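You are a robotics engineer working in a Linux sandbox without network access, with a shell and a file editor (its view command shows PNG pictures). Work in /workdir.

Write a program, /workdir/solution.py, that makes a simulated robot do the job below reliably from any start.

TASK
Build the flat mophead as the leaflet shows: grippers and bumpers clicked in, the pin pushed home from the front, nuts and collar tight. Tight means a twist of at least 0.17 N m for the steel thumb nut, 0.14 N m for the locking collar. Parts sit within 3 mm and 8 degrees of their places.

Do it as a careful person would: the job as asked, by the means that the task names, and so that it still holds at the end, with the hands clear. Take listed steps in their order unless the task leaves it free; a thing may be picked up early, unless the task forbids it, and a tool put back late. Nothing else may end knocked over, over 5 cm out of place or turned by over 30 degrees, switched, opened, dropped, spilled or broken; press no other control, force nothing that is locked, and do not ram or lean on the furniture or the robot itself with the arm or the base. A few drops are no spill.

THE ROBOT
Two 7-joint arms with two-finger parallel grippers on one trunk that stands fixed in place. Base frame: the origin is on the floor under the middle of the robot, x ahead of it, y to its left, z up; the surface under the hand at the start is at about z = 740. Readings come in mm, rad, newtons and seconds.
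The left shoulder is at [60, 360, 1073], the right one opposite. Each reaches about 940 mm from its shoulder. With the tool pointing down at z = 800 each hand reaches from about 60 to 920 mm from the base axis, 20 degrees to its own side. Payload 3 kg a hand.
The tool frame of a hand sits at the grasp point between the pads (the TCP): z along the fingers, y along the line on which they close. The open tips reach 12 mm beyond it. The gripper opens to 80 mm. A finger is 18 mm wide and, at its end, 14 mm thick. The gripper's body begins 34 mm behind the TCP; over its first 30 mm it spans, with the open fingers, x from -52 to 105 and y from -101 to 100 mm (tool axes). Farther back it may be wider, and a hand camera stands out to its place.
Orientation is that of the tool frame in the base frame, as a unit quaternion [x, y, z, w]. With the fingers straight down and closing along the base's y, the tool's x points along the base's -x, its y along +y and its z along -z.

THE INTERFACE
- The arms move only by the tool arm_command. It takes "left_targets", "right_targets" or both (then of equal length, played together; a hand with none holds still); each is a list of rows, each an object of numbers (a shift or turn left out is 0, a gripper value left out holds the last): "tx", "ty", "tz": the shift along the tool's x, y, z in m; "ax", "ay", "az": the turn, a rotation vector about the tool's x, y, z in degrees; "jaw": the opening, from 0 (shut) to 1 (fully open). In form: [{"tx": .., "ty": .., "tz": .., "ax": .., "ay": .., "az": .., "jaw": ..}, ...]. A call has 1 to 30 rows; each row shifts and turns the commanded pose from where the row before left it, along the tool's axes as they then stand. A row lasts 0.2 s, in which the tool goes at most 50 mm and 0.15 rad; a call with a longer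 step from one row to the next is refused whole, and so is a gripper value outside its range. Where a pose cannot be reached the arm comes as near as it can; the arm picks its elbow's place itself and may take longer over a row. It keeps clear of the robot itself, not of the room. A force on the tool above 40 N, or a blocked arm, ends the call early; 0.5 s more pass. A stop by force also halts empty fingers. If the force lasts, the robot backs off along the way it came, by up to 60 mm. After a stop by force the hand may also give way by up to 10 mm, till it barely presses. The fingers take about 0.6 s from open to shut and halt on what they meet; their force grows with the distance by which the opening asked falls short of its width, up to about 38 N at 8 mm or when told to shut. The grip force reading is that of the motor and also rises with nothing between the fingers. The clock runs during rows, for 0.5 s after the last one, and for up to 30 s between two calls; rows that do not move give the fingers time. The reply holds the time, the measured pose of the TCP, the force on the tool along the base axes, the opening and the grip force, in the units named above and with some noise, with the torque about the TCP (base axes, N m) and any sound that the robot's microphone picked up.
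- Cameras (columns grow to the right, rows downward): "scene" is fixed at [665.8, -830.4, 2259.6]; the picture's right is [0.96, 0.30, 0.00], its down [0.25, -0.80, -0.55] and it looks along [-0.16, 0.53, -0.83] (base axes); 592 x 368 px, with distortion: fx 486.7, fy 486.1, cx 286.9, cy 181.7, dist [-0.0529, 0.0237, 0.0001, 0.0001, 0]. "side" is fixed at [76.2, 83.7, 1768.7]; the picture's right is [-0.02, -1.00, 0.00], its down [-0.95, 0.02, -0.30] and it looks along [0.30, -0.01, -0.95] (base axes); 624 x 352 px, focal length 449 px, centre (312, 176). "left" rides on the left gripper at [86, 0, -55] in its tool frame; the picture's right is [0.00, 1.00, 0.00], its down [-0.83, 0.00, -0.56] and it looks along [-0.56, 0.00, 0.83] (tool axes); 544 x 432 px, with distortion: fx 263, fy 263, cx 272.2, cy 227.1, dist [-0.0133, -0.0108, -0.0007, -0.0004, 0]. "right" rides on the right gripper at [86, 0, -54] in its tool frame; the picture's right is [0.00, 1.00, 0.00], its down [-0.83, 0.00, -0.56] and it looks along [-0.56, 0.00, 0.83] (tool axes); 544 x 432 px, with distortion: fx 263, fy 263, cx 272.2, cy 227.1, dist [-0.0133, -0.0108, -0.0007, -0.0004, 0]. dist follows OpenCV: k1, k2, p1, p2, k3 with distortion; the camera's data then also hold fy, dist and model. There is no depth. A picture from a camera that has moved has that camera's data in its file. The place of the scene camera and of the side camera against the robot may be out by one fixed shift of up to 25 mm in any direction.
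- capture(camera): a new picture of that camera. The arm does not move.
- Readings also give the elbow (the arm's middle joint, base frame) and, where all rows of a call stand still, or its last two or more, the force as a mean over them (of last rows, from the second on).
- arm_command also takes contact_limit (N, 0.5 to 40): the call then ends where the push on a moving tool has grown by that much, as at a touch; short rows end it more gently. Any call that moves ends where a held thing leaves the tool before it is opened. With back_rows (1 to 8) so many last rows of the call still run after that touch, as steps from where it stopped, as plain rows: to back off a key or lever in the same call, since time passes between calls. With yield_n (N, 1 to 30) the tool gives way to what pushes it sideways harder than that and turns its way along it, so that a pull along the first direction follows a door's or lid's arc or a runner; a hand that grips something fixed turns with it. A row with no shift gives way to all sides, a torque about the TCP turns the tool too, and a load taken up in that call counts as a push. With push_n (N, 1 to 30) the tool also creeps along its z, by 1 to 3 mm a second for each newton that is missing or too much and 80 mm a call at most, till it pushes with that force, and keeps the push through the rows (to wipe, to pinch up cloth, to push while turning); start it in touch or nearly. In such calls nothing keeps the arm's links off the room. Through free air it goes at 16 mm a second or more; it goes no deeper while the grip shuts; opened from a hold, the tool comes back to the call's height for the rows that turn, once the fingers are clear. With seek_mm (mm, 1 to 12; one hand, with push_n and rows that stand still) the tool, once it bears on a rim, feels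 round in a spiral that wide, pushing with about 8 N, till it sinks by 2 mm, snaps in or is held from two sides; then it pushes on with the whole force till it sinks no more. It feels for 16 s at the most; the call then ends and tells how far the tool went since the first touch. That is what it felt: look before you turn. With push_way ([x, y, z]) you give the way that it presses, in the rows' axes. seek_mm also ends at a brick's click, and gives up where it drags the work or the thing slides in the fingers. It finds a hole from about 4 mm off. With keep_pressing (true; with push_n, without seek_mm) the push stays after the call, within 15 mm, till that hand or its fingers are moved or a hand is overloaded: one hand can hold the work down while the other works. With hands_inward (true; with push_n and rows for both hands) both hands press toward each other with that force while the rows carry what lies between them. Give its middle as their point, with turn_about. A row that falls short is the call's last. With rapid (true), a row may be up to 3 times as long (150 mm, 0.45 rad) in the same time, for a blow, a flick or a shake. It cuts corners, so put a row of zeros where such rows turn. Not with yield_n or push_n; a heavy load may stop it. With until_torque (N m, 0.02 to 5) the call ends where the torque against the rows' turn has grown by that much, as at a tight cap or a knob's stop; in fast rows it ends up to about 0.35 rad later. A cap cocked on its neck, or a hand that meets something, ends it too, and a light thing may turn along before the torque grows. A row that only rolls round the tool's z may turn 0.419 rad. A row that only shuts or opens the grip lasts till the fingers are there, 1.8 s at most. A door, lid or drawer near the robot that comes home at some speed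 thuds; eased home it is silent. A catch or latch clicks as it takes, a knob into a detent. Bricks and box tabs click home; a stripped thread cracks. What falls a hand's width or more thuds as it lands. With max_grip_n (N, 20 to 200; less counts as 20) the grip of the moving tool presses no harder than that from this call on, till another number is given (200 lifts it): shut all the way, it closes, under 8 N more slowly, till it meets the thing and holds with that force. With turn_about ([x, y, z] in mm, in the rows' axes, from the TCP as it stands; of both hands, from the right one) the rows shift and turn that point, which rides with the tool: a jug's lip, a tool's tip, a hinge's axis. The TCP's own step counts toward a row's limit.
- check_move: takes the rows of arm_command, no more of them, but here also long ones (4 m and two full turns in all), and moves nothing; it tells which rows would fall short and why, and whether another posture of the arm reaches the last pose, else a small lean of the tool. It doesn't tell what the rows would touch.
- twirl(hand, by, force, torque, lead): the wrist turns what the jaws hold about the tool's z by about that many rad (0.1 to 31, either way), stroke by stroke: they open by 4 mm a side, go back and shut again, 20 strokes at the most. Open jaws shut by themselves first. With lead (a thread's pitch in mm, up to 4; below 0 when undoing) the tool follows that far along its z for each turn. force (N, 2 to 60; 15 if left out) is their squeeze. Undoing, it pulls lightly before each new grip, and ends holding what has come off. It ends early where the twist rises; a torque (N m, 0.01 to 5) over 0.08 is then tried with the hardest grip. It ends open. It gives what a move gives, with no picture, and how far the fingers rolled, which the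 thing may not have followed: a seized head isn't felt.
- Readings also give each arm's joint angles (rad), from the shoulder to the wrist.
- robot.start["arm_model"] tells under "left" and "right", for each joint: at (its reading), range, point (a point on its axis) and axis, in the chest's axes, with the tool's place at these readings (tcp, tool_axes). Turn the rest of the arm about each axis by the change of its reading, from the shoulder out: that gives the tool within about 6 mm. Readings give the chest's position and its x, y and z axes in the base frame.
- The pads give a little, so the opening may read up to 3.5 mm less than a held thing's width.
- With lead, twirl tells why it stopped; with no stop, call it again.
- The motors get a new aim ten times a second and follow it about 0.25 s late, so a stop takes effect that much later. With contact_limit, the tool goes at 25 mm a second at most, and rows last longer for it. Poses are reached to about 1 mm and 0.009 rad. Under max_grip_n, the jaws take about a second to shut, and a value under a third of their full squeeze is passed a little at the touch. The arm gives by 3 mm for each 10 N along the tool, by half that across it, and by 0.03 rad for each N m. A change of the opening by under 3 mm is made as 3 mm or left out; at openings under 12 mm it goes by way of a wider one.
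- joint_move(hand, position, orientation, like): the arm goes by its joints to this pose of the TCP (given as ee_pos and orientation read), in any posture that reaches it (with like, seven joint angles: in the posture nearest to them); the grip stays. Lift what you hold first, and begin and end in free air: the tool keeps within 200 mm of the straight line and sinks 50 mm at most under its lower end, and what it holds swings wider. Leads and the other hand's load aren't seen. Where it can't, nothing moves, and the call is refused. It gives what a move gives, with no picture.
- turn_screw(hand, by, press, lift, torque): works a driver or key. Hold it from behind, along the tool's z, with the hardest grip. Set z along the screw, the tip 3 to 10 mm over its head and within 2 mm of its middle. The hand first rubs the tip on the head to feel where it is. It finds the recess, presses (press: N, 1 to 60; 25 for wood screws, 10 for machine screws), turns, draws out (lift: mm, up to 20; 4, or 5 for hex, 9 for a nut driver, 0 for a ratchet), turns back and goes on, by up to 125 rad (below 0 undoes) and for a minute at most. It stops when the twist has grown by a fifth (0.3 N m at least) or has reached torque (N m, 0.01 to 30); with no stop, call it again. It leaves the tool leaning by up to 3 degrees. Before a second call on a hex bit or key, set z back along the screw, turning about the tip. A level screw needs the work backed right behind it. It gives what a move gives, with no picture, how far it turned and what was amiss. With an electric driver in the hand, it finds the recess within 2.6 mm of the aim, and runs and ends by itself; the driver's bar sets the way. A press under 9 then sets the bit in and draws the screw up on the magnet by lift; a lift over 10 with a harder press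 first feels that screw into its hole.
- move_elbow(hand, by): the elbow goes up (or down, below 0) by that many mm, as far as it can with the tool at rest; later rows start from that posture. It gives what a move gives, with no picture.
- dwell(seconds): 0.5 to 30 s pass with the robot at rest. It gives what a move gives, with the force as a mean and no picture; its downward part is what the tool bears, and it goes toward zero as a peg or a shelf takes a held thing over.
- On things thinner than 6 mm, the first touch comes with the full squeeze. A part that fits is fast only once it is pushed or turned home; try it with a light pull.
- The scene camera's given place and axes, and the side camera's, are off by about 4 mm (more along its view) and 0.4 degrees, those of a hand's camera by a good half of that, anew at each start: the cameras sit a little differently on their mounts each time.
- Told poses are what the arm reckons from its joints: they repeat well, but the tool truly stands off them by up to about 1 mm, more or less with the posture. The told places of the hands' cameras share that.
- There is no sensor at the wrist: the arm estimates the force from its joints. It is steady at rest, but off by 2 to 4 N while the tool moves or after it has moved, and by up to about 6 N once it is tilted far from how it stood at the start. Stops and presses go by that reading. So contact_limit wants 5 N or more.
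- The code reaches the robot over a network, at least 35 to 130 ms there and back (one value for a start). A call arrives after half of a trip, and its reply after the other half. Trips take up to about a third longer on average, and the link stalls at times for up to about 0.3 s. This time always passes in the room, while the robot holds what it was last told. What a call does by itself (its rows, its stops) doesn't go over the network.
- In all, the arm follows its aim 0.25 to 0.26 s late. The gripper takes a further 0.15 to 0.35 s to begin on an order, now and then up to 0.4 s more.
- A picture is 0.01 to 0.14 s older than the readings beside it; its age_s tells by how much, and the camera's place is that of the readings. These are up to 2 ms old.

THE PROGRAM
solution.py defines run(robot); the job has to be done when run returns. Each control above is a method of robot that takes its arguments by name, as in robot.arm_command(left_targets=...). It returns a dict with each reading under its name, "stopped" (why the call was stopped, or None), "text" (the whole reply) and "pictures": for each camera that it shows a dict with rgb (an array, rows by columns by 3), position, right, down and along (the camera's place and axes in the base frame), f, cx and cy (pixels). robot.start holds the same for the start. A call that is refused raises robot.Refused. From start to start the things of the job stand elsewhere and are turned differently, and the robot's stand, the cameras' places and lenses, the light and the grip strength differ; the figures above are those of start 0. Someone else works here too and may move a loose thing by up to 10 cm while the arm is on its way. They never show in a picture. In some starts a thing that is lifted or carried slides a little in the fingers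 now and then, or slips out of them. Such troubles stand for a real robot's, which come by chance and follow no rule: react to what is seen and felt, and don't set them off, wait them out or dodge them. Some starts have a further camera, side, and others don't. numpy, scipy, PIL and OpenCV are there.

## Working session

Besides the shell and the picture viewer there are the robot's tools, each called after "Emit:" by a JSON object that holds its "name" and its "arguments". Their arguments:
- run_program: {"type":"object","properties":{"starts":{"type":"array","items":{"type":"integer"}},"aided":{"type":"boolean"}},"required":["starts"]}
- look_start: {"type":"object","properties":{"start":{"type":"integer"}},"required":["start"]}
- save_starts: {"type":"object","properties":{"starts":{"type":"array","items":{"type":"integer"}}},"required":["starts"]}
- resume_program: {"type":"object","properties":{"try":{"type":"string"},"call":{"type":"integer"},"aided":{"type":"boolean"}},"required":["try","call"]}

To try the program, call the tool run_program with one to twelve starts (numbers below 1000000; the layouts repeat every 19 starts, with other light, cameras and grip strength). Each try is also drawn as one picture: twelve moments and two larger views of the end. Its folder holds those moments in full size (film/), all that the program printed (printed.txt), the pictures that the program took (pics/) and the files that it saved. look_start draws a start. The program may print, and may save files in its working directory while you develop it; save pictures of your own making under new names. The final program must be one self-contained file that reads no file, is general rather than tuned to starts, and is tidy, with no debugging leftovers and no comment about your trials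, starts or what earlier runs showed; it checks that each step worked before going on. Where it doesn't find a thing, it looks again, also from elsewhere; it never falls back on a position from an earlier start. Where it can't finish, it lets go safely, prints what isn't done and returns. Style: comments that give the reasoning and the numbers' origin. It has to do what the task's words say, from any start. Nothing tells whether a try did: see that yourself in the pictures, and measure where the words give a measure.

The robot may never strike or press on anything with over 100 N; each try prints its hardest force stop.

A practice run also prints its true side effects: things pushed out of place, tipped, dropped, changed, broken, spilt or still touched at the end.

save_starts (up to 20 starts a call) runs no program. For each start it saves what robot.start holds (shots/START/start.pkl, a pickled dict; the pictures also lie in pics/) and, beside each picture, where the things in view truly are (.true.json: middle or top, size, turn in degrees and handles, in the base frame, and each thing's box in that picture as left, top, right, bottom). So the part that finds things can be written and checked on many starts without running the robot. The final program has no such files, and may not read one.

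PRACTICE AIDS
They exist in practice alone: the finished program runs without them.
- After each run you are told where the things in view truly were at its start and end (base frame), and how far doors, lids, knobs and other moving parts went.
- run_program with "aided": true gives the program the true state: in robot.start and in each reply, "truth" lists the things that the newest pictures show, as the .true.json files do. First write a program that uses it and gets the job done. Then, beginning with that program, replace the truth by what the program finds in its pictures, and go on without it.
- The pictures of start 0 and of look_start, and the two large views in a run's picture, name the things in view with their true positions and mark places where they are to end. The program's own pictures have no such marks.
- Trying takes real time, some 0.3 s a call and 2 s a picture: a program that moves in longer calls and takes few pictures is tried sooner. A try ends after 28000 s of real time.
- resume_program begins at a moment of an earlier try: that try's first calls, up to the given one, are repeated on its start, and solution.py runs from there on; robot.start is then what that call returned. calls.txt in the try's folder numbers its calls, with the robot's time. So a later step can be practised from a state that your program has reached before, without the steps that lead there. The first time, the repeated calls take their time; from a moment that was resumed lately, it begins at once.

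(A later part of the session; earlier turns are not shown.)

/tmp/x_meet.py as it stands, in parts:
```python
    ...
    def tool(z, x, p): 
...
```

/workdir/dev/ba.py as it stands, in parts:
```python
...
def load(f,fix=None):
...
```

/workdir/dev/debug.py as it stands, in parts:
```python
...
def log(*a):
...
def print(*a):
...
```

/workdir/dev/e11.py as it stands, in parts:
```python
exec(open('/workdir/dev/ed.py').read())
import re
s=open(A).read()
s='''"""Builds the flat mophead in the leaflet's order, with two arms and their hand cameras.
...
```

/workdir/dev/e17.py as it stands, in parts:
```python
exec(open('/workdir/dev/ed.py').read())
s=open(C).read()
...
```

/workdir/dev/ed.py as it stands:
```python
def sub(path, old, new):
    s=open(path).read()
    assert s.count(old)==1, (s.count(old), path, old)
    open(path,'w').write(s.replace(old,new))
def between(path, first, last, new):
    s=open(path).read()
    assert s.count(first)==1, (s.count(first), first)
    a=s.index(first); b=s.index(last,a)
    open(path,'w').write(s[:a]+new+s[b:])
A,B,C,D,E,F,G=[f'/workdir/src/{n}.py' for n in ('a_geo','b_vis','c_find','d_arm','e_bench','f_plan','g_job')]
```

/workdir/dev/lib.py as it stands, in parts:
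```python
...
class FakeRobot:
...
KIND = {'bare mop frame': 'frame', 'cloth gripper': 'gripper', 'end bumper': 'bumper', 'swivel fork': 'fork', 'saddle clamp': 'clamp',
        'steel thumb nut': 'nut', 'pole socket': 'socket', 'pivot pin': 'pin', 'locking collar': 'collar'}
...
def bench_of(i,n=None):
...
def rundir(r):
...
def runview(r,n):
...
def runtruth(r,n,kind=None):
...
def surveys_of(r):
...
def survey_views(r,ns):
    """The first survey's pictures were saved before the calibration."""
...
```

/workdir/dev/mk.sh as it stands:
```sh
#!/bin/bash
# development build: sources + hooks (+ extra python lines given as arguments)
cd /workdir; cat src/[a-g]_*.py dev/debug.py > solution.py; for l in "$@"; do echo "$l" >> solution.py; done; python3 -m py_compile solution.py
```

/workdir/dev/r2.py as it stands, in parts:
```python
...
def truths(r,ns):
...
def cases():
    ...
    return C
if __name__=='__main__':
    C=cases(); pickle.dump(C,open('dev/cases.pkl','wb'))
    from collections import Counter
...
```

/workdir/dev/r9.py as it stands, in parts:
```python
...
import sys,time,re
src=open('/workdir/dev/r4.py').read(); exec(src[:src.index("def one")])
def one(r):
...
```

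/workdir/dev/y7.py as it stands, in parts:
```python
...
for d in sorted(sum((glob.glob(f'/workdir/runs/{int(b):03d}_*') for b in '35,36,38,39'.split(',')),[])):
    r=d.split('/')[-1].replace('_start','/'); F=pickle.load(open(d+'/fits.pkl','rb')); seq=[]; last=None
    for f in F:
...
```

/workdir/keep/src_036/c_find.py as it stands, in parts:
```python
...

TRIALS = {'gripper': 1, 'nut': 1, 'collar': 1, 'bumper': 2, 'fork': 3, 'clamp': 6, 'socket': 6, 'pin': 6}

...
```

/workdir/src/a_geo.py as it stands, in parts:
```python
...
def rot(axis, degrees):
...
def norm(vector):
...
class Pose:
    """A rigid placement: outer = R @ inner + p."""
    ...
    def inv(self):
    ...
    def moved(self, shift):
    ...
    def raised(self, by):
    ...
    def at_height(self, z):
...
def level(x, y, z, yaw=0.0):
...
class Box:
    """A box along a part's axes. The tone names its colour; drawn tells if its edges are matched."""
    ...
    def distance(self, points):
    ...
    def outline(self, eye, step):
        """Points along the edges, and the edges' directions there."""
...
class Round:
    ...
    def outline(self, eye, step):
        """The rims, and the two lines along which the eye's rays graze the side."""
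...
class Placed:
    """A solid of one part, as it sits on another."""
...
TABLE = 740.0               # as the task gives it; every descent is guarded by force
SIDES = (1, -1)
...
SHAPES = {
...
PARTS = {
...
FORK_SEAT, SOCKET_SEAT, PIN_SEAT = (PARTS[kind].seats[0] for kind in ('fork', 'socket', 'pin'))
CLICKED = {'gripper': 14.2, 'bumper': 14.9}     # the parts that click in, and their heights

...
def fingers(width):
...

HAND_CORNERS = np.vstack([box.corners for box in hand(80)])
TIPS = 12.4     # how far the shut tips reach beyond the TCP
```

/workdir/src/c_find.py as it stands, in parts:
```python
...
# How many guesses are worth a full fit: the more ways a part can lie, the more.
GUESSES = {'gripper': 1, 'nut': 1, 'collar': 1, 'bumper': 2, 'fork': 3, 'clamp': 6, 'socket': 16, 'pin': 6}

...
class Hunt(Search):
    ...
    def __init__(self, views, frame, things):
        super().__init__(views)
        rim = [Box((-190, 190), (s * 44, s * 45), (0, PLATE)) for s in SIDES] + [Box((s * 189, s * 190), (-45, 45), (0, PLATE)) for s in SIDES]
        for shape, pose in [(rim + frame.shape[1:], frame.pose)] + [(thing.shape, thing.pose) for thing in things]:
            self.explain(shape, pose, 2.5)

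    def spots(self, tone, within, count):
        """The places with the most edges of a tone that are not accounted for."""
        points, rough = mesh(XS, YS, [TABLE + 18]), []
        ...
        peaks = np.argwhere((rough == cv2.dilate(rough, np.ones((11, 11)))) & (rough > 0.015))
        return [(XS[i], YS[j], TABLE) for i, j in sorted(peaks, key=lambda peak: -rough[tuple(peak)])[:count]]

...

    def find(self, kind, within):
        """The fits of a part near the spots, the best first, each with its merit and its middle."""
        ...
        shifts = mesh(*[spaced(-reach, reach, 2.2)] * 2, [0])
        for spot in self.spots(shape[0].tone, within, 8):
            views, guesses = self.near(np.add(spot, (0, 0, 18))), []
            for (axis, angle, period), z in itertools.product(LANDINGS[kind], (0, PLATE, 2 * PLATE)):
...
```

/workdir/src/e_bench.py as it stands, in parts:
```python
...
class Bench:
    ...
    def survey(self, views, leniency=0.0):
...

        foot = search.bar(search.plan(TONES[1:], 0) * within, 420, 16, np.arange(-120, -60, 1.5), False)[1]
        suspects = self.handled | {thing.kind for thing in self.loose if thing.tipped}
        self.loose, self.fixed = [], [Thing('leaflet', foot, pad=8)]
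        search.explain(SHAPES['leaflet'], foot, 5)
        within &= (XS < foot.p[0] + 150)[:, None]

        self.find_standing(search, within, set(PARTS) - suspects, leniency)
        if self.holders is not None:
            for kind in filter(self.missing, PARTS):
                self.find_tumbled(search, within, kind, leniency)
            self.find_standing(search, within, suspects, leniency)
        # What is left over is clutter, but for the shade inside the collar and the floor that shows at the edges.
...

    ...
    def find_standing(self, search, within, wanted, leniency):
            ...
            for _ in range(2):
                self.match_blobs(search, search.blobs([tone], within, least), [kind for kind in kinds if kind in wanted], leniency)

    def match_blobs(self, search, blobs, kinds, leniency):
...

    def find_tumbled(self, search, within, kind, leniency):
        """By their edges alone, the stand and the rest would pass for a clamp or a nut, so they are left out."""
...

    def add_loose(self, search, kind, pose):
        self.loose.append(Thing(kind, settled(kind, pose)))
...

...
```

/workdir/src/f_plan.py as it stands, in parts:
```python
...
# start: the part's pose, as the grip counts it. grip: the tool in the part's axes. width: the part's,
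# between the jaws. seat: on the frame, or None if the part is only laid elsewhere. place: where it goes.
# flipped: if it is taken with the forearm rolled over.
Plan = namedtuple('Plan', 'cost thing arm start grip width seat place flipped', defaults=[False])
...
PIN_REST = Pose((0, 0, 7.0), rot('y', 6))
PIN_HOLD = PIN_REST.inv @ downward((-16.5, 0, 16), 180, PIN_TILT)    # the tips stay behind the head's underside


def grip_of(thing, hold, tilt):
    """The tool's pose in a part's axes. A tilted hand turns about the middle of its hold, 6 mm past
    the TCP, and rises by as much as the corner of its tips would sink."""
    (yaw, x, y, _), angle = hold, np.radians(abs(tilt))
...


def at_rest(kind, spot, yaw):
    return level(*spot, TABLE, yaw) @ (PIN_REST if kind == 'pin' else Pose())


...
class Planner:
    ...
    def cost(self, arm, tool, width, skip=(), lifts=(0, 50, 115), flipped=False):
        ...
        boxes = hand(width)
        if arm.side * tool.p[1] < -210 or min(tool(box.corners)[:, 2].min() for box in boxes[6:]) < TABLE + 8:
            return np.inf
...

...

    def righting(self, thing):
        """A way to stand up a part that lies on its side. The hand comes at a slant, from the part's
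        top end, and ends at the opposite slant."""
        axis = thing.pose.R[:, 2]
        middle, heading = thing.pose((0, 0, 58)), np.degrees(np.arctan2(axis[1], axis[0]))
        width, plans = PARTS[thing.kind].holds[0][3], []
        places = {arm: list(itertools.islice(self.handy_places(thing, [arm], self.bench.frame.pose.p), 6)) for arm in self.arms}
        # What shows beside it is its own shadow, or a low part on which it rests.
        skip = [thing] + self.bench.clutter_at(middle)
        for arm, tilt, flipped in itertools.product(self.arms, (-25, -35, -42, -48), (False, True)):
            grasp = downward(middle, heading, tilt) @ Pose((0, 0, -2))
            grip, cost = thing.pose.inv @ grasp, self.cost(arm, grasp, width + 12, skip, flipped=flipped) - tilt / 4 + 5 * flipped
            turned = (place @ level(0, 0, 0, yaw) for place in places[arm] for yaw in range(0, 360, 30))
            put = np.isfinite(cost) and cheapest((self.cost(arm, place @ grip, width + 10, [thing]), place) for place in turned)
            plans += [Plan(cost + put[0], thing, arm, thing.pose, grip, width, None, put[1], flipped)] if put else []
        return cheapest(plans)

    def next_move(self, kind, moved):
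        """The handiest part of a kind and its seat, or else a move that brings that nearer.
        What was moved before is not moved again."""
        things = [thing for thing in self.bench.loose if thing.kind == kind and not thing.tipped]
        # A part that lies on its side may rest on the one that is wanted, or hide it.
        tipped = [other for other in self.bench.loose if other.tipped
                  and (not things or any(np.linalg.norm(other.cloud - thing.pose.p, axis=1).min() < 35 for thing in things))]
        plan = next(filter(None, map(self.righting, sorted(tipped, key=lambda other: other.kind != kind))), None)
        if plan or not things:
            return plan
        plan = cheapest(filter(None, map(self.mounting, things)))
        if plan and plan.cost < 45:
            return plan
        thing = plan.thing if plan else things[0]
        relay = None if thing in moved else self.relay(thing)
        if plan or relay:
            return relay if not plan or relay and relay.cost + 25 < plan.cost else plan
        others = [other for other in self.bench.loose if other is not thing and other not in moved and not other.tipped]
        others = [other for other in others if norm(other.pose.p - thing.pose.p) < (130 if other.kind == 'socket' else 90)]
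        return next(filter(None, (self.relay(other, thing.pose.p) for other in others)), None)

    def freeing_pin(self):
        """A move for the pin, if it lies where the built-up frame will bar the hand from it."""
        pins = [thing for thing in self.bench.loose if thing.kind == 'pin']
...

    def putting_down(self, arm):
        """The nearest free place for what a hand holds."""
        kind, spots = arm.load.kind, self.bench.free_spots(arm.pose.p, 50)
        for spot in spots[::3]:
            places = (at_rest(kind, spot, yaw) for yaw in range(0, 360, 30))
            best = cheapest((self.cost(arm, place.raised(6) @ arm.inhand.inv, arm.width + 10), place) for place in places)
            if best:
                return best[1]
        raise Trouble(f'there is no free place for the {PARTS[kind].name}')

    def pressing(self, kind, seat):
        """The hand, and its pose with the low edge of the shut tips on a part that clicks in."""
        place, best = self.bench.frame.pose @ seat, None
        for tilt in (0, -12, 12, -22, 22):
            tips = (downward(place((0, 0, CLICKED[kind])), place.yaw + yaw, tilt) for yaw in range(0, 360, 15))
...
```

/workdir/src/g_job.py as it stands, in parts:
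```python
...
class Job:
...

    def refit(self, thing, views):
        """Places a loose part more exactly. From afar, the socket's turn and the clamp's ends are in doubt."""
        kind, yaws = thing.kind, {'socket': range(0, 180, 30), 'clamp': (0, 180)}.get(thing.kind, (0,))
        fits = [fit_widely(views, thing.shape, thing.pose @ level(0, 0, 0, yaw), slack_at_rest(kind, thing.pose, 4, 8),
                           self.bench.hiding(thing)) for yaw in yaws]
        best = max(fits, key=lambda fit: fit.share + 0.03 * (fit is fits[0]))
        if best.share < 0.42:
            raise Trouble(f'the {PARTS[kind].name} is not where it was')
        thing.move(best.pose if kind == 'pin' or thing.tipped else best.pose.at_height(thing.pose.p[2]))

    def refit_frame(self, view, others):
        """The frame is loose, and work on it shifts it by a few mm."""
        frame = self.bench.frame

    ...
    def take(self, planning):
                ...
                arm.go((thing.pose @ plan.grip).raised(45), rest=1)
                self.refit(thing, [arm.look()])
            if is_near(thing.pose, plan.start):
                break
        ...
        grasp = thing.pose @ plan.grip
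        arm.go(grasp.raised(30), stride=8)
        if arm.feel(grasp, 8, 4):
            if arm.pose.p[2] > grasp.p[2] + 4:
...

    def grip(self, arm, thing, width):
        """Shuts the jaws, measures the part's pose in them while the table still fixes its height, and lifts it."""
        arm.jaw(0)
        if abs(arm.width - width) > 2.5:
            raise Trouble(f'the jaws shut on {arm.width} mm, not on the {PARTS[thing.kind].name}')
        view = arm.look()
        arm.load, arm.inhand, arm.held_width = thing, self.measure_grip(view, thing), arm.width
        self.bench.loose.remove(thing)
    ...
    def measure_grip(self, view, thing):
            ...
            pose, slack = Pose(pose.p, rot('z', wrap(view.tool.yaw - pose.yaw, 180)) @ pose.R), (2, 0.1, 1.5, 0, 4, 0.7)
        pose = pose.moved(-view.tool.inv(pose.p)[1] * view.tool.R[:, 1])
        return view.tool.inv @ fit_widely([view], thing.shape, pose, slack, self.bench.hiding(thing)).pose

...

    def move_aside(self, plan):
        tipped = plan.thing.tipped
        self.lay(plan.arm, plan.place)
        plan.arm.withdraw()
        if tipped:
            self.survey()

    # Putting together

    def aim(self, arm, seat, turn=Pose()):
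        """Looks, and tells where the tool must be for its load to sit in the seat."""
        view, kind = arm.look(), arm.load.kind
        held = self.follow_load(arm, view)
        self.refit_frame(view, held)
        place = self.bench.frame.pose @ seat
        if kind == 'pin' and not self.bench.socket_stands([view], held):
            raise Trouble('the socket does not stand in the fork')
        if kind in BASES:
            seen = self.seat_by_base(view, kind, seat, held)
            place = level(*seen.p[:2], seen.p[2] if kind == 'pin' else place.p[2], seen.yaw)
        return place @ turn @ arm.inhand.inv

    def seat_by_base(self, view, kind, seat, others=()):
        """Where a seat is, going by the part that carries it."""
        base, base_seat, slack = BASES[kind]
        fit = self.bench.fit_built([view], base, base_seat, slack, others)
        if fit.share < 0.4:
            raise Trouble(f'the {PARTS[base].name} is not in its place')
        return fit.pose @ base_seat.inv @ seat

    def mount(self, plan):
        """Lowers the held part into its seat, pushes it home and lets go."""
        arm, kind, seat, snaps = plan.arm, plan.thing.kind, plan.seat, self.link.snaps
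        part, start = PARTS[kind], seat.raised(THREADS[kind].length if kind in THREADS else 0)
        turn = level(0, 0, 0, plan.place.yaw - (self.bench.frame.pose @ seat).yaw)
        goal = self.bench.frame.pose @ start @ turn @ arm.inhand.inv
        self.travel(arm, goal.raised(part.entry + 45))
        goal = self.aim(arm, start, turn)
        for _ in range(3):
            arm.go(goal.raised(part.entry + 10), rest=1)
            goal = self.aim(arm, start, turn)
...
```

```bash
cd /workdir; export OMP_NUM_THREADS=1; python3 -c "import scipy; print(scipy.__version__)"; cat > /tmp/p1.py <<'E'
exec(open('/workdir/dev/ed.py').read())
# --- finder
sub(C, '''        rim = [Box((-190, 190), (s * 44, s * 45), (0, PLATE)) for s in SIDES] + [Box((s * 189, s * 190), (-45, 45), (0, PLATE)) for s in SIDES]
''', '''        rim = [Box(*sides, (0, PLATE)) for s in SIDES
               for sides in (((-190, 190), (s * 44, s * 45)), ((s * 189, s * 190), (-45, 45)))]
''')
sub(C, '''    def spots(self, tone, within, count):
        """The places with the most edges of a tone that are not accounted for."""''', '''    def spots(self, tone, within):
        """The eight places with the most edges of a tone that are not accounted for."""''')
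sub(C, "key=lambda peak: -rough[tuple(peak)])[:count]]", "key=lambda peak: -rough[tuple(peak)])[:8]]")
sub(C, '''    def find(self, kind, within):''', '''    def find(self, kind, spots):''')
sub(C, '''        for spot in self.spots(shape[0].tone, within, 8):
''', '''        for spot in spots:
''')
sub(C, "'clamp': 6, 'socket': 16, 'pin': 6}", "'clamp': 6, 'socket': 6, 'pin': 6}")
sub(E, '''        suspects = self.handled | {thing.kind for thing in self.loose if thing.tipped}
        self.loose, self.fixed = [], [Thing('leaflet', foot, pad=8)]
''', '''        before, self.loose, self.fixed = self.loose, [], [Thing('leaflet', foot, pad=8)]
''')
sub(E, '''        self.find_standing(search, within, set(PARTS) - suspects, leniency)
        if self.holders is not None:
            for kind in filter(self.missing, PARTS):
                self.find_tumbled(search, within, kind, leniency)
''', '''        # By its tone alone, a part that has tumbled may pass for one that stands.
        suspects = self.handled | {thing.kind for thing in before if thing.tipped}
        self.find_standing(search, within, set(PARTS) - suspects, leniency)
        if self.holders is not None:
            for kind in filter(self.missing, PARTS):
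                self.find_tumbled(search, within, kind, [thing for thing in before if thing.kind == kind], leniency)
''')
between(E, "    def find_tumbled(", "    def add_loose(", '''    def find_tumbled(self, search, within, kind, before, leniency):
        """Looks where such parts were before, and wherever their tone shows. By their edges alone,
        the stand and the rest would pass for a clamp or a nut, so they are left out."""
        hunt, middles = Hunt(search.views, self.frame, self.loose + self.fixed), []
        spots = [(*thing.cloud.mean(0)[:2], TABLE) for thing in before] + hunt.spots(SHAPES[kind][0].tone, within)
        holders = self.holders * (kind in ('clamp', 'nut'))
        for merit, middle, pose in hunt.find(kind, spots):
            taken = [norm(middle - other) < 22 for other in middles]
            taken += [thing.shape[0].distance(thing.pose.inv([(*middle[:2], TABLE + 10)]))[0] < 10 for thing in holders]
            if merit > 0.64 - leniency and self.missing(kind) and not any(taken):
                middles.append(middle)
                self.add_loose(search, kind, true_way_up(hunt.near(middle), kind, pose))

''')
sub(E, '''                self.match_blobs(search, search.blobs([tone], within, least), [kind for kind in kinds if kind in wanted], leniency)
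''', '''                blobs = search.blobs([tone], within, least)
                self.match_blobs(search, blobs, [kind for kind in kinds if kind in wanted], leniency)
''')
# --- geometry
sub(A, '''HAND_CORNERS = np.vstack([box.corners for box in hand(80)])
''', '''def lowest(tool, boxes):
    return min(tool(box.corners)[:, 2].min() for box in boxes)


BODY = hand(0)[6:]
HAND_CORNERS = np.vstack([box.corners for box in hand(80)])
''')
sub(A, '''CLICKED = {''', '''# Where a part can be pinched however it lies: a pose whose y is the line on which the jaws close, and their width.
FLAT = rot('x', 90)
PINCHES = {'gripper': [(level(0, 0, 9), 27.5), (Pose((0, 0, 7), FLAT), 13.5)],
           'nut': [(level(0, 0, 9), 23.8), (Pose((0, 0, 7), FLAT), 13.4)],
           'collar': [(level(0, 0, 11), 38.9)],
           'bumper': [pinch for y in (0, 20, 38) for pinch in ((level(0, y, 7.6, 90), 27.4), (Pose((0, y, 7.6), FLAT), 14))],
           'clamp': [pinch for x in (0, 16, -16) for pinch in ((level(x, 0, 8.4), 28.5), (Pose((x, 0, 8.4), FLAT), 16.3))]
           + [(level(0, 0, 8.4, 90), 52.4)],
           'fork': [(level(0, 0, 33), 28.7), (level(0, 0, 9), 28.4), (level(0, 11, 33, 90), 27.5)],
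           'socket': [(level(0, 0, 58, yaw), 31.7) for yaw in range(0, 180, 15)]}
CLICKED = {''')
# --- planner
sub(F, '''PIN_HOLD = PIN_REST.inv''', '''PIN_HOLD = PIN_REST.inv''')
sub(F, '''def at_rest(kind, spot, yaw):''', '''@functools.cache
def any_grips(kind):
    """The grips from all sides for which a part's own shape leaves room: each with a price for holding it
    by an edge or an end, the tool's pose in the part's axes, and the width."""
    cloud, grips = np.vstack([solid.outline(np.ones(3), 3)[0] for solid in SHAPES[kind]]), []
    for (pinch, width), angle, flip, back in itertools.product(PINCHES[kind], range(0, 360, 10), (0, 180), (2, 6, 10)):
        grip = pinch @ Pose(R=rot('y', angle) @ rot('z', flip)) @ Pose((0, 0, -back))
        if min(box.distance(grip.inv(cloud)).min() for box in hand(width + 4)) > 0.5:
            grips.append((back + norm(pinch.p[:2]) / 4, grip, width))
    return grips


def stands_up(grip, width, room):
    """If a hand with this grip can stand its part on the table: from above, with room under the hand's body."""
    return grip.R[2, 2] < -0.57 and lowest(grip, BODY) > room and lowest(grip, fingers(width)) > room - 9


@functools.cache
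def hand_solid(width):
    """A hand with the room that its fingers need to open, and points on its edges."""
    boxes = hand(width) + fingers(width + 12)
    return boxes, np.vstack([box.outline(None, 5 + norm(box.hi - box.lo) / 20)[0] for box in boxes])


def hands_gap(between, widths):
    """How far two hands stay apart, the second at this pose in the axes of the first."""
    (boxes, points), (other_boxes, other_points) = map(hand_solid, widths)
    return min(box.distance(cloud).min() for solids, cloud in ((boxes, between(other_points)), (other_boxes, between.inv(points)))
               for box in solids)


def at_rest(kind, spot, yaw):''')
sub(F, '''        if arm.side * tool.p[1] < -210 or min(tool(box.corners)[:, 2].min() for box in boxes[6:]) < TABLE + 8:''',
 '''        if arm.side * tool.p[1] < -210 or lowest(tool, BODY) < TABLE + 8:''')
between(F, "    def righting(self, thing):", "    def next_move(", '''    def righting(self, thing):
        """A way to take a part that has tumbled, such that the same hand can stand it up, or else the other one."""
        ways, best = [], None
        for price, grip, width in any_grips(thing.kind):
            for pose in copies(thing.kind, thing.pose):
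                # The hand comes from within 50 degrees of plumb, and its jaws close all but level.
                _, roll, down = np.degrees(np.arcsin(np.clip(pose.R[2] @ grip.R, -1, 1)))
                if down < -40 and abs(roll) < 22 and lowest(pose @ grip, fingers(width + 12)) > TABLE + 3.5:
                    ways.append((price + (90 + down) / 4 + abs(roll) / 2 + 40 * (not stands_up(grip, width, 10)), pose, grip, width))
        # What shows beside a fallen socket is its own shadow, or a low part on which it rests.
        skip = [thing] + self.bench.clutter_at(thing.cloud.mean(0)) * (thing.kind == 'socket')
        passing = functools.cache(lambda arm, grip, width: (self.meeting(arm, thing, grip, width) or [np.inf])[0] / 2)
        for price, pose, grip, width in sorted(ways, key=lambda way: way[0]):
            if best and best.cost < price + 20:
                break
            for arm, flipped in itertools.product(self.arms, (False, True)):
                cost = price + self.cost(arm, pose @ grip, width + 12, skip, flipped=flipped) + 5 * flipped
                if cost < (best.cost if best else np.inf) and not stands_up(grip, width, 10):
                    cost += passing(arm, grip, width)
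                if cost < (best.cost if best else np.inf):
                    best = Plan(cost, thing, arm, pose, grip, width, None, None, flipped)
        return best

    def meeting(self, giver, thing, grip, width):
        """How the other hand takes over a held part by a plain grip: the cost, the giver's pose, that grip and its width."""
        taker, seconds, options = self.arms[giver is self.arms[0]], [], []
        for price, _, plain, second_width in self.pickings(thing, [taker], PARTS[thing.kind].holds, (0, -12, 12, -22, 22, -35)):
            for second in (turn @ plain for turn in copies(thing.kind, Pose())):
                if len(seconds) < 12 and grip.R[:, 2] @ second.R[:, 2] < 0.2:
                    gap = hands_gap(grip.inv @ second, (round(width), second_width))
                    seconds += [(price / 2 + max(9 - gap, 0) ** 2 / 2, second, second_width)] * int(gap > 3)
        for price, second, second_width in sorted(seconds, key=lambda entry: entry[0])[:6]:
            # The hands face each other across the robot's middle, at the roll that suits both arms.
            facing = grip.inv @ second
            turn = Rotation.align_vectors([(0, -giver.side, 0)], [(0, 0, 1) - facing.R[:, 2]])[0].as_matrix()
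            for offer in (Pose(MEETING, rot('y', roll) @ turn) for roll in range(0, 360, 20)):
                strain = sum(self.strain(arm, [tool @ BACK, tool]) for arm, tool in ((giver, offer), (taker, offer @ facing)))
                options.append((price + strain, offer, second, second_width))
        return cheapest(options)

''')
sub(F, '''

def grip_of(thing''', '''MEETING = (520, 0, TABLE + 240)     # where a part changes hands: there they clear the socket, however they are rolled
BACK = Pose((0, 0, -100))           # from where each hand comes to it


def grip_of(thing''')
between(F, "        things = [thing for thing in self.bench.loose if thing.kind == kind and not thing.tipped]", "        plan = cheapest(filter(None, map(self.mounting", '''        things = [thing for thing in self.bench.loose if thing.kind == kind and not thing.tipped]
        # A part that has tumbled may lie on the frame, or on the one that is wanted, so it comes first.
        plan = next(filter(None, (self.righting(thing) for thing in self.bench.loose if thing.tipped)), None)
        if plan or not things:
            return plan
''')
between(F, "    def putting_down(self, arm):", "    def pressing(", '''    def putting_down(self, arm):
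        """A free place for what a hand holds: upright if the grip allows it, and else as it lay."""
        thing, rest = arm.load, at_rest(arm.load.kind, (0, 0), 0)
        if thing.tipped and not stands_up(arm.inhand.inv, arm.width, 5):
            rest = Pose((0, 0, TABLE + thing.pose.p[2] - thing.cloud[:, 2].min()), thing.pose.R)
        handy = [place.p[:2] for place in itertools.islice(self.handy_places(thing, [arm], self.bench.frame.pose.p), 8)]
        for spot in handy + self.bench.free_spots(arm.pose.p, 50)[::3]:
            places = (level(*spot, 0, yaw) @ rest for yaw in range(0, 360, 30))
            best = cheapest((self.cost(arm, place.raised(6) @ arm.inhand.inv, arm.width + 10), place) for place in places)
            if best:
                return best[1]
        raise Trouble(f'there is no free place for the {PARTS[thing.kind].name}')

''')
# --- job
between(G, "    def refit(self, thing, views):", "    def refit_frame(", '''    def refit(self, thing, views):
        """Places a loose part more exactly. From afar, the socket's turn and the clamp's ends are in doubt.
        Only if it stands does the table fix its height, so that the last view is enough."""
        kind, yaws = thing.kind, {'socket': range(0, 180, 30), 'clamp': (0, 180)}.get(thing.kind, (0,))
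        views = views if thing.tipped else views[-1:]
        fits = [fit_widely(views, thing.shape, thing.pose @ level(0, 0, 0, yaw), slack_at_rest(kind, thing.pose, 4, 8),
                           self.bench.hiding(thing)) for yaw in yaws]
        best = max(fits, key=lambda fit: fit.share + 0.03 * (fit is fits[0]))
        if best.share < 0.42:
            raise Trouble(f'the {PARTS[kind].name} is not where it was')
        thing.move(best.pose if kind == 'pin' or thing.tipped else best.pose.at_height(thing.pose.p[2]))

''')
sub(G, "                self.refit(thing, [arm.look()])\n            if is_near", "                self.refit(thing, [high, arm.look()])\n            if is_near")
sub(G, '''        arm.go(grasp.raised(30), stride=8)
''', '''        # The way down lies in the jaws' plane, which leans only for a part that has tumbled.
        arm.go(grasp.raised(30).moved(-30 * grasp.R[2, 1] * grasp.R[:, 1]), stride=8)
''')
sub(G, '''        arm.jaw(0)
        if abs(arm.width - width) > 2.5:
            raise Trouble(f'the jaws shut on {arm.width} mm, not on the {PARTS[thing.kind].name}')
        view = arm.look()
''', '''        self.shut(arm, thing, width)
        view = arm.look()
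''')
sub(G, '''    def grip(self, arm, thing, width):''', '''    def shut(self, arm, thing, width):
        self.bench.handled.add(thing.kind)
        arm.jaw(0)
        if abs(arm.width - width) > 2.5:
            raise Trouble(f'the jaws shut on {arm.width} mm, not on the {PARTS[thing.kind].name}')

    def grip(self, arm, thing, width):''')
sub(G, '''        pose = pose.moved(-view.tool.inv(pose.p)[1] * view.tool.R[:, 1])
''', '''        if not thing.tipped:
            pose = pose.moved(-view.tool.inv(pose.p)[1] * view.tool.R[:, 1])
''')
between(G, "    def move_aside(self, plan):", "    # Putting together", '''    def move_aside(self, plan):
        if plan.thing.tipped:
            return self.stand_up(plan.arm)
        self.lay(plan.arm, plan.place)
        plan.arm.withdraw()

    def stand_up(self, arm):
        """Stands a part that had tumbled on the table, and looks for what it may have hidden."""
        if not stands_up(arm.inhand.inv, arm.width, 5):
            arm = self.hand_over(arm)
        self.lay(arm, self.planner.putting_down(arm))
        arm.withdraw()
        self.survey()

    def hand_over(self, giver):
        """Passes the load to the other hand, which takes it by its top, and returns that hand."""
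        taker, thing = self.other(giver), giver.load
        plan = self.planner.meeting(giver, thing, giver.inhand.inv, giver.width)
        if plan is None:
            raise Trouble(f'the other hand has no room to take the {PARTS[thing.kind].name}')
        _, offer, grip, width = plan
        taker.jaw(width + 12)
        self.travel(taker, offer @ giver.inhand @ grip @ BACK)
        try:
            self.travel(giver, offer @ BACK)
            giver.go(offer, rest=1)
            self.follow_load(giver, giver.look())
            grasp = giver.pose @ giver.inhand @ grip
            taker.go(grasp @ Pose((0, 0, -45)), rest=1)
            if taker.feel(grasp, 8, 4):
                raise Trouble(f'the {taker.name} hand does not pass round the {PARTS[thing.kind].name}')
            self.shut(taker, thing, width)
            giver.load, taker.load, taker.inhand, taker.held_width = None, thing, grip.inv, taker.width
        finally:
            empty = giver if taker.load else taker
            empty.jaw(empty.width + 10)
            empty.line(empty.pose @ BACK, stride=10)
            self.park(empty)
        taker.sighted = self.sight_load(taker, taker.look(), taker.inhand)
        return taker

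''')
sub(G, '''                else:
                    step()
''', '''                else:
                    step()
                    self.bench.handled.clear()
''')
E
python3 /tmp/p1.py; dev/mk.sh; cat > dev/r4.py <<'E'
# the finder on the recorded cases: r4.py kinds [ids]
import sys,time
src=open('/workdir/dev/r2.py').read(); exec(src[:src.index("if __name__")])
from multiprocessing import Pool
C=pickle.load(open('dev/cases.pkl','rb'))
def lean(P): return float(np.degrees(np.arccos(np.clip(P.R[2,2],-1,1))))
MID={'gripper':7,'nut':7,'collar':11,'bumper':7.5,'clamp':8.4,'fork':22.4,'socket':47.5}
def middle(t): return t.pose((0,0,MID[t.kind]) if t.kind!='pin' else (7.5,0,0))
def dump(B,f):
    pickle.dump(dict(top=B.top, walls=B.walls, frame=(B.frame.pose.p, B.frame.pose.R), built=[(k, PARTS[k].seats.index(s)) for k, s in B.built], loose=[(t.kind, t.pose.p, t.pose.R) for t in B.loose], leaf=(B.fixed[0].pose.p, B.fixed[0].pose.R),
                     clutter=[(t.pose.p, t.pose.R, t.shape[0].hi) for t in B.fixed[1:]]), open(f,'wb'))
def one(i):
    cv2.setNumThreads(1)
    r,j,k,t,q=C[i]; S=surveys_of(r); ns=S[j]; vs=survey_views(r,ns); T=truths(r,ns)
    B=Bench(); B.survey(survey_views(r,S[0])); B.handled={k}; t0=time.time()
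    missing=B.missing
    find=B.find_tumbled; B.find_tumbled=lambda s,w,kind,*a: find(s,w,kind,*a) if kind==k else None
    try: B.survey(vs)
    except Trouble as e: return f'{i} {k} TROUBLE {e}'
    out=f'{i} {k} t{t["tilt"]:.0f} z{q[2]:.0f} {time.time()-t0:.0f}s:'
    for u in T:
        if KIND.get(u['name'])!=k: continue
        me=norm(np.subtract(u['centre'],t['centre']))<5
        near=[th for th in B.loose if th.kind==k and norm(middle(th)-u['centre'])<20]
        if not near: out+=f' {"MISS" if me else "miss"}(t{u["tilt"]:.0f})'; continue
        th=near[0]; d=middle(th)-u['centre']; l=lean(th.pose); tt=u['tilt']
        if k=='collar': l,tt=min(l,180-l),min(tt,180-tt)
        bad=norm(d)>4 or (abs(l-tt)>12 and k!='pin')
        if me: out+=f' {"BAD" if bad else "OK"}(t{l:.0f} d{d.round(1)})'
        elif bad: out+=f' bad(t{tt:.0f}->{l:.0f} d{norm(d):.0f})'
    dump(B,f'/tmp/bench{1000+i}.pkl')
    return out
if __name__=='__main__':
    ids=range(len(C)) if sys.argv[1]=='all' else [int(a) for a in sys.argv[1].split(',')] if sys.argv[1][0].isdigit() else [i for i,c in enumerate(C) if c[2] in sys.argv[1].split(',')]
    with Pool(2) as p:
        for o in p.imap(one,ids): print(o,flush=True)
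E
time timeout 570 python3 dev/r4.py fork,collar,gripper > /tmp/r4a.txt; cat /tmp/r4a.txt | cut -c1-120
```

```text
1.16.1
1 collar t25 z18 15s: OK(t25 d[ 0.1 -0.4  0.4])
2 fork t20 z26 32s: OK(t20 d[-0.2 -0.5 -1.4])
4 collar t21 z17 14s: OK(t21 d[-0.3  0.4  0.4])
6 gripper t180 z22 21s: OK(t175 d[-0.3 -0.2  0.9])
7 gripper t38 z21 20s: BAD(t5 d[-1.2  1.5  1.3])
11 fork t81 z25 40s: OK(t81 d[-0.5 -0.1 -1.4])
12 gripper t43 z12 21s: BAD(t26 d[-0.6  0.4 -1.2])
16 fork t14 z27 31s: OK(t14 d[-0.3  1.2 -1.6])
21 fork t90 z14 31s: OK(t89 d[-0.6  1.5 -1.4])
23 gripper t0 z17 21s: OK(t3 d[-1.   0.9 -1.5])
27 gripper t90 z25 21s: OK(t89 d[-0.3  1.5 -1. ])
29 fork t26 z27 31s: OK(t25 d[-0.  -1.3  0.7])
30 gripper t180 z7 19s: OK(t177 d[-0.2 -1.1  0.7])
32 collar t0 z21 16s: OK(t1 d[-0.1 -1.6 -0.1])
33 gripper t180 z7 17s: OK(t177 d[ 0.5 -1.7  0.7])
35 gripper t180 z7 19s: OK(t176 d[-0.4 -1.4  0.4])
37 gripper t180 z7 18s: OK(t172 d[ 0.4 -1.5  1.4])
41 fork t0 z32 53s: OK(t1 d[0.7 0.3 0.3])
44 gripper t180 z7 22s: OK(t178 d[-0.2  0.9  1.4])
46 collar t90 z20 18s: OK(t90 d[ 1.1  1.  -0.5])
48 gripper t0 z17 23s: bad(t0->180 d5) OK(t4 d[ 0.6 -0.1 -0.6])
50 gripper t180 z7 23s: OK(t179 d[-0.   0.1  0.9])
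54 fork t20 z27 32s: OK(t20 d[-0.6  0.2 -1.3])
58 fork t13 z27 34s: OK(t12 d[-1.5  0.5  1.2])
61 gripper t180 z7 20s: OK(t179 d[ 0.5 -0.6  0.5])
63 fork t68 z22 39s: OK(t68 d[-0.7 -1.2  2.2])
64 collar t24 z18 17s: OK(t25 d[-0.5 -0.   1.2])
65 gripper t180 z7 20s: OK(t177 d[ 1.1 -1.6  0.4])
67 gripper t0 z17 23s: OK(t3 d[-1.1 -0.7  2.9])
real	9m30.015s
user	0m0.379s
sys	0m0.098s
```

```bash
cd /workdir; export OMP_NUM_THREADS=1; cat > dev/r10.py <<'E'
# true_way_up in the views of take(), batch 044 (aided)
src=open('/workdir/dev/r2.py').read(); exec(src[:src.index("if __name__")])
from collections import defaultdict
res=defaultdict(list)
for K in (19,21,23,25,27,29,31,33):
    r=f'44/{K}'
    try: F=pickle.load(open(rundir(r)+'/fits.pkl','rb'))
    except FileNotFoundError: print('no fits',r); continue
    last={}
    for n,kind,who,p,R,share,_ in F:
        if who.startswith('refit<take') and kind in UNDERSIDES and share>last.get(n,(0,))[0]: last[n]=(share,kind,Pose(p,R))
    for n,(share,kind,P) in last.items():
        v=runview(r,n); T=[t for t in runtruth(r,n,kind) if norm((P.p-t['centre'])[:2])<12]
        if not T or 12<(T[0].get('tilt') or 0)<168: continue
        up=(T[0].get('tilt') or 0)<90
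        h,marks=UNDERSIDES[kind]; shape=[Placed(s,Pose(),False) for s in SHAPES[kind]]+marks
        Q=P@Pose((0,0,2*h),rot('x',180))
        Q=fit_shape([v],SHAPES[kind],Q,(2,2,3,2,2,3)).pose
        f=fit_shape([v],shape,Q,(0.7,0.7,1,0,0,0),(),(2,))
        res[kind,up,'near' if v.tool.p[2]-P.p[2]<100 else 'high'].append(round(f.share,2))
for k in sorted(res): print(k,sorted(res[k]))
E
python3 dev/r10.py; (python3 dev/r4.py 71,73,77,78,82,85,86,88 > /tmp/r4b.txt; python3 dev/r4.py bumper,clamp,nut,pin > /tmp/r4c.txt) > /dev/null 2>&1 &
```

```text
no fits 44/19
no fits 44/21
no fits 44/23
no fits 44/25
no fits 44/27
no fits 44/29
no fits 44/31
no fits 44/33
```

```bash
cd /workdir; export OMP_NUM_THREADS=1; python3 - <<'E'
s=open('dev/r10.py').read()
a=s.index("    try: F="); b=s.index("    for n,(share")
s=s[:a]+'''    last={}
    for line in open(rundir(r)+'/log.txt'):
        m=re.match(r'\\[(\\d+) t\\d+\\]\\s+FIT refit<take\\S* (\\w+) \\(([-\\d.]+), ([-\\d.]+), ([-\\d.]+); yaw ([-\\d.]+), lean ([\\d.]+)\\) share ([\\d.]+)',line)
        if m and m[2] in UNDERSIDES and float(m[7])<1 and float(m[8])>last.get(int(m[1]),(0.42,))[0]: last[int(m[1])]=(float(m[8]),m[2],level(*map(float,m.group(3,4,5,6))))
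'''+s[b:]
open('dev/r10.py','w').write('import re\n'+s)
E
python3 dev/r10.py
```

```text
Traceback (most recent call last):
  File "/workdir/dev/r10.py", line 13, in <module>
    v=runview(r,n); T=[t for t in runtruth(r,n,kind) if norm((P.p-t['centre'])[:2])<12]
                                  ~~~~~~~~^^^^^^^^^^
  File "<string>", line 66, in runtruth
FileNotFoundError: [Errno 2] No such file or directory: '/workdir/runs/044_start29/truth0328.pkl'
```

```bash
cd /workdir; export OMP_NUM_THREADS=1; sed -i 's/        v=runview(r,n); T=/        if not os.path.exists(f"{rundir(r)}\/truth{n:04d}.pkl"): continue\n        v=runview(r,n); T=/' dev/r10.py; python3 dev/r10.py
```

```text
('bumper', False, 'high') [0.88, 0.98]
('bumper', False, 'near') [0.59, 0.63]
('bumper', True, 'high') [0.0, 0.0, 0.0, 0.0, 0.0, 0.0, 0.0, 0.0, 0.0, 0.0, 0.01, 0.01, 0.01, 0.01, 0.01, 0.01, 0.01, 0.02, 0.02, 0.03, 0.03, 0.03, 0.04, 0.05, 0.05, 0.06, 0.21]
('bumper', True, 'near') [0.0, 0.0, 0.0, 0.0, 0.0, 0.0, 0.0, 0.0, 0.0, 0.0, 0.0, 0.0, 0.0, 0.0, 0.01, 0.01, 0.01, 0.01, 0.01, 0.02, 0.02, 0.02, 0.02, 0.02, 0.03, 0.03, 0.08]
('clamp', False, 'high') [0.95]
('clamp', False, 'near') [0.96]
('clamp', True, 'high') [0.02, 0.04, 0.04, 0.04, 0.05, 0.05, 0.05, 0.05, 0.05, 0.05, 0.06, 0.07, 0.07, 0.07, 0.08, 0.08, 0.08, 0.08, 0.09, 0.09, 0.09, 0.13, 0.13, 0.16, 0.17, 0.21]
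('clamp', True, 'near') [0.02, 0.03, 0.03, 0.03, 0.03, 0.03, 0.04, 0.05, 0.05, 0.06, 0.06, 0.06, 0.07, 0.07, 0.07, 0.07, 0.08, 0.08, 0.08, 0.16, 0.17, 0.18, 0.19]
('gripper', False, 'high') [0.35, 0.49, 0.58, 0.58]
('gripper', False, 'near') [0.51, 0.56, 0.59, 0.65]
('gripper', True, 'high') [0.11, 0.2, 0.23, 0.23, 0.24, 0.24, 0.25, 0.26, 0.27, 0.28, 0.28, 0.29, 0.29, 0.29, 0.29, 0.3, 0.31, 0.34, 0.37, 0.37, 0.39]
('gripper', True, 'near') [0.29, 0.29, 0.3, 0.3, 0.3, 0.31, 0.32, 0.33, 0.33, 0.34, 0.34, 0.36, 0.36, 0.36, 0.38, 0.38, 0.39, 0.39, 0.39, 0.4, 0.42]
('nut', False, 'high') [0.67]
('nut', False, 'near') [0.58]
('nut', True, 'high') [0.0, 0.0, 0.0, 0.01, 0.01, 0.01, 0.01, 0.01, 0.01, 0.01, 0.01, 0.02, 0.02, 0.02, 0.03, 0.03, 0.03, 0.06, 0.08, 0.09, 0.09, 0.1, 0.12, 0.43]
('nut', True, 'near') [0.0, 0.06, 0.07, 0.07, 0.07, 0.08, 0.09, 0.09, 0.09, 0.1, 0.1, 0.11, 0.11, 0.11, 0.12, 0.14, 0.14, 0.15, 0.16, 0.17, 0.19, 0.2, 0.29, 0.3]
```

```bash
cd /workdir; export OMP_NUM_THREADS=1; cat > /tmp/p2.py <<'E'
exec(open('/workdir/dev/ed.py').read())
sub(G, '''                self.refit(thing, [high, arm.look()])
''', '''                near = arm.look()
                self.refit(thing, [high, near])
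                if thing.tipped or thing.kind in self.bench.handled:
                    thing.move(settled(thing.kind, true_way_up([near], thing.kind, thing.pose)))
''')
sub(G, "        if plan.thing.tipped:\n            return self.stand_up", "        if plan.place is None:\n            return self.stand_up")
sub(F, "place: where it goes.\n# flipped:", "place: where it goes,\n# or None if it has tumbled and is to be stood up. flipped:")
E
python3 /tmp/p2.py; cat > dev/r11.py <<'E'
# righting plans on the recorded cases
import time
src=open('/workdir/dev/r4.py').read(); exec(src[:src.index("def one")])
def one(i):
    if not os.path.exists(f'/tmp/bench{1000+i}.pkl'): return None
    r,j,k,t,q=C[i]; B=bench_of(1000+i); link=Link(FakeRobot(0)); arms=[Arm(link,n) for n in ('left','right')]; P=Planner(B,arms)
    near=[th for th in B.loose if th.kind==k and norm(middle(th)-t['centre'])<20]
    if not near or not near[0].tipped: return f'{i} {k} -'
    th=near[0]; t0=time.time(); p=P.righting(th); out=f'{i} {k} t{lean(th.pose):.0f} z{q[2]:.0f} {time.time()-t0:.0f}s '
    if not p: return out+'NONE'
    g=p.start@p.grip; out+=f'cost {p.cost:.0f} {p.arm.name[0]} w{p.width} tilt {180-lean(g):.0f} fl{int(p.flipped)} '
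    if stands_up(p.grip,p.width,10): return out+f'direct {180-lean(p.grip):.0f}'
    m=P.meeting(p.arm,th,p.grip,p.width)
    return out+f'pass c{m[0]:.0f} second tilt {180-lean(m[2]):.0f} w{m[3]} gap {hands_gap(p.grip.inv@m[2],(round(p.width),m[3])):.1f}'
if __name__=='__main__':
    ids=[int(a) for a in sys.argv[1].split(',')] if sys.argv[1][0].isdigit() else [i for i,c in enumerate(C) if c[2] in sys.argv[1].split(',')]
    for i in ids:
        o=one(i)
        if o: print(o,flush=True)
E
timeout 570 python3 dev/r11.py fork,collar,gripper 2>&1 | cut -c1-150
```

```text
1 collar t25 z18 1s cost 21 l w38.9 tilt 16 fl0 direct 10
2 fork t20 z26 1s cost 8 l w27.5 tilt 1 fl0 direct 20
4 collar t21 z17 5s cost 37 r w38.9 tilt 13 fl0 direct 20
6 gripper t175 z22 10s cost 64 l w27.5 tilt 5 fl0 pass c6 second tilt 0 w27.5 gap 6.9
7 gripper t5 z21 13s cost 33 l w27.5 tilt 5 fl0 direct 0
11 fork t81 z25 5s cost 100 r w27.5 tilt 21 fl0 pass c7 second tilt 0 w27.5 gap 11.0
12 gripper t26 z12 7s NONE
16 fork t14 z27 0s cost 4 l w28.7 tilt 4 fl0 direct 10
21 fork t89 z14 1s cost 58 l w27.5 tilt 1 fl0 pass c25 second tilt 0 w27.5 gap 3.2
23 gripper t3 z17 1s cost 20 l w27.5 tilt 3 fl0 direct 0
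27 gripper t89 z25 184s cost 86 l w27.5 tilt 21 fl0 pass c11 second tilt 0 w27.5 gap 5.0
29 fork t25 z27 0s cost 9 l w27.5 tilt 5 fl0 direct 30
30 gripper t177 z7 11s cost 98 l w27.5 tilt 7 fl0 pass c7 second tilt 0 w27.5 gap 6.7
32 collar t1 z21 1s cost 20 l w38.9 tilt 1 fl0 direct 0
33 gripper t177 z7 2s cost 64 l w27.5 tilt 3 fl0 pass c6 second tilt 0 w27.5 gap 6.9
35 gripper t176 z7 2s cost 56 l w27.5 tilt 4 fl0 pass c6 second tilt 0 w27.5 gap 6.9
37 gripper t172 z7 1s NONE
41 fork t1 z32 0s cost 5 r w28.7 tilt 1 fl0 direct 0
44 gripper t178 z7 2s cost 65 l w27.5 tilt 2 fl0 pass c6 second tilt 0 w27.5 gap 6.9
46 collar t90 z20 42s cost 67 l w38.9 tilt 20 fl0 pass c8 second tilt 0 w38.9 gap 5.6
48 gripper t4 z17 1s cost 18 l w27.5 tilt 4 fl0 direct 0
50 gripper t179 z7 2s cost 54 l w27.5 tilt 1 fl0 pass c6 second tilt 0 w27.5 gap 6.9
54 fork t20 z27 0s cost 6 l w27.5 tilt 1 fl0 direct 20
58 fork t12 z27 0s cost 16 l w28.7 tilt 3 fl0 direct 10
61 gripper t179 z7 2s cost 67 l w27.5 tilt 9 fl0 pass c7 second tilt 0 w27.5 gap 6.7
63 fork t68 z22 0s cost 11 l w27.5 tilt 18 fl0 direct 50
64 collar t25 z18 1s cost 20 r w38.9 tilt 16 fl0 direct 10
65 gripper t177 z7 2s cost 60 l w27.5 tilt 3 fl0 pass c6 second tilt 0 w27.5 gap 6.9
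67 gripper t3 z17 2s cost 24 l w27.5 tilt 3 fl0 direct 0
71 fork t77 z20 0s cost 24 l w27.5 tilt 27 fl0 direct 50
73 gripper t89 z25 43s cost 65 l w13.5 tilt 1 fl0 pass c30 second tilt 22 w27.5 gap 3.3
77 gripper t88 z15 96s cost 68 l w13.5 tilt 2 fl0 pass c23 second tilt 22 w27.5 gap 4.7
78 gripper t176 z7 4s cost 66 r w27.5 tilt 4 fl0 pass c6 second tilt 0 w27.5 gap 6.9
82 gripper -
85 gripper t2 z17 1s cost 25 l w27.5 tilt 2 fl0 direct 0
86 collar -
88 collar -
```

```bash
cd /workdir; export OMP_NUM_THREADS=1; cat > /tmp/q.py <<'E'
src=open('/workdir/dev/r4.py').read(); exec(src[:src.index("def one")])
for i in (12,37):
    r,j,k,t,q=C[i]; B=bench_of(1000+i); print(i,q.round(),t['centre'],B.top,B.walls)
    th=[th for th in B.loose if th.kind==k and norm(middle(th)-t['centre'])<20][0]
    for o in B.things:
        d=np.linalg.norm(o.cloud[:,:2]-middle(th)[:2],axis=1).min()
        if d<60 and o is not th: print('   ',o.kind,round(d),o.cloud[:,2].max().round())
E
python3 /tmp/q.py; cat /tmp/r4b.txt /tmp/r4c.txt | cut -c1-100 | grep -v ": OK([^)]*)$"; cat /tmp/r4c.txt | wc -l
```

```text
12 [ 29. -54.  12.] [398.0, 33.0, 752.0] (np.float64(255.0), np.float64(-445.0), np.float64(562.5)) {1: np.float64(587.5)}
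    frame 10 791.0
    pin 20 759.0
    clutter 2 762.0
37 [ -36. -123.    7.] [538.0, 142.0, 747.0] (np.float64(452.5), np.float64(-395.0), np.float64(610.0)) {1: np.float64(635.0)}
    clutter 36 762.0
    clutter 15 762.0
82 gripper t180 z7 39s: BAD(t0 d[ 1.2 -1.2  0. ])
85 gripper t0 z17 39s: bad(t180->0 d2) OK(t2 d[ 1.5 -2.4 -0.1]) bad(t180->176 d5)
9 nut t167 z10 28s: MISS(t167)
15 bumper t9 z15 37s: bad(t0->15 d2) OK(t10 d[ 0.1 -1.7 -2.3])
11
```

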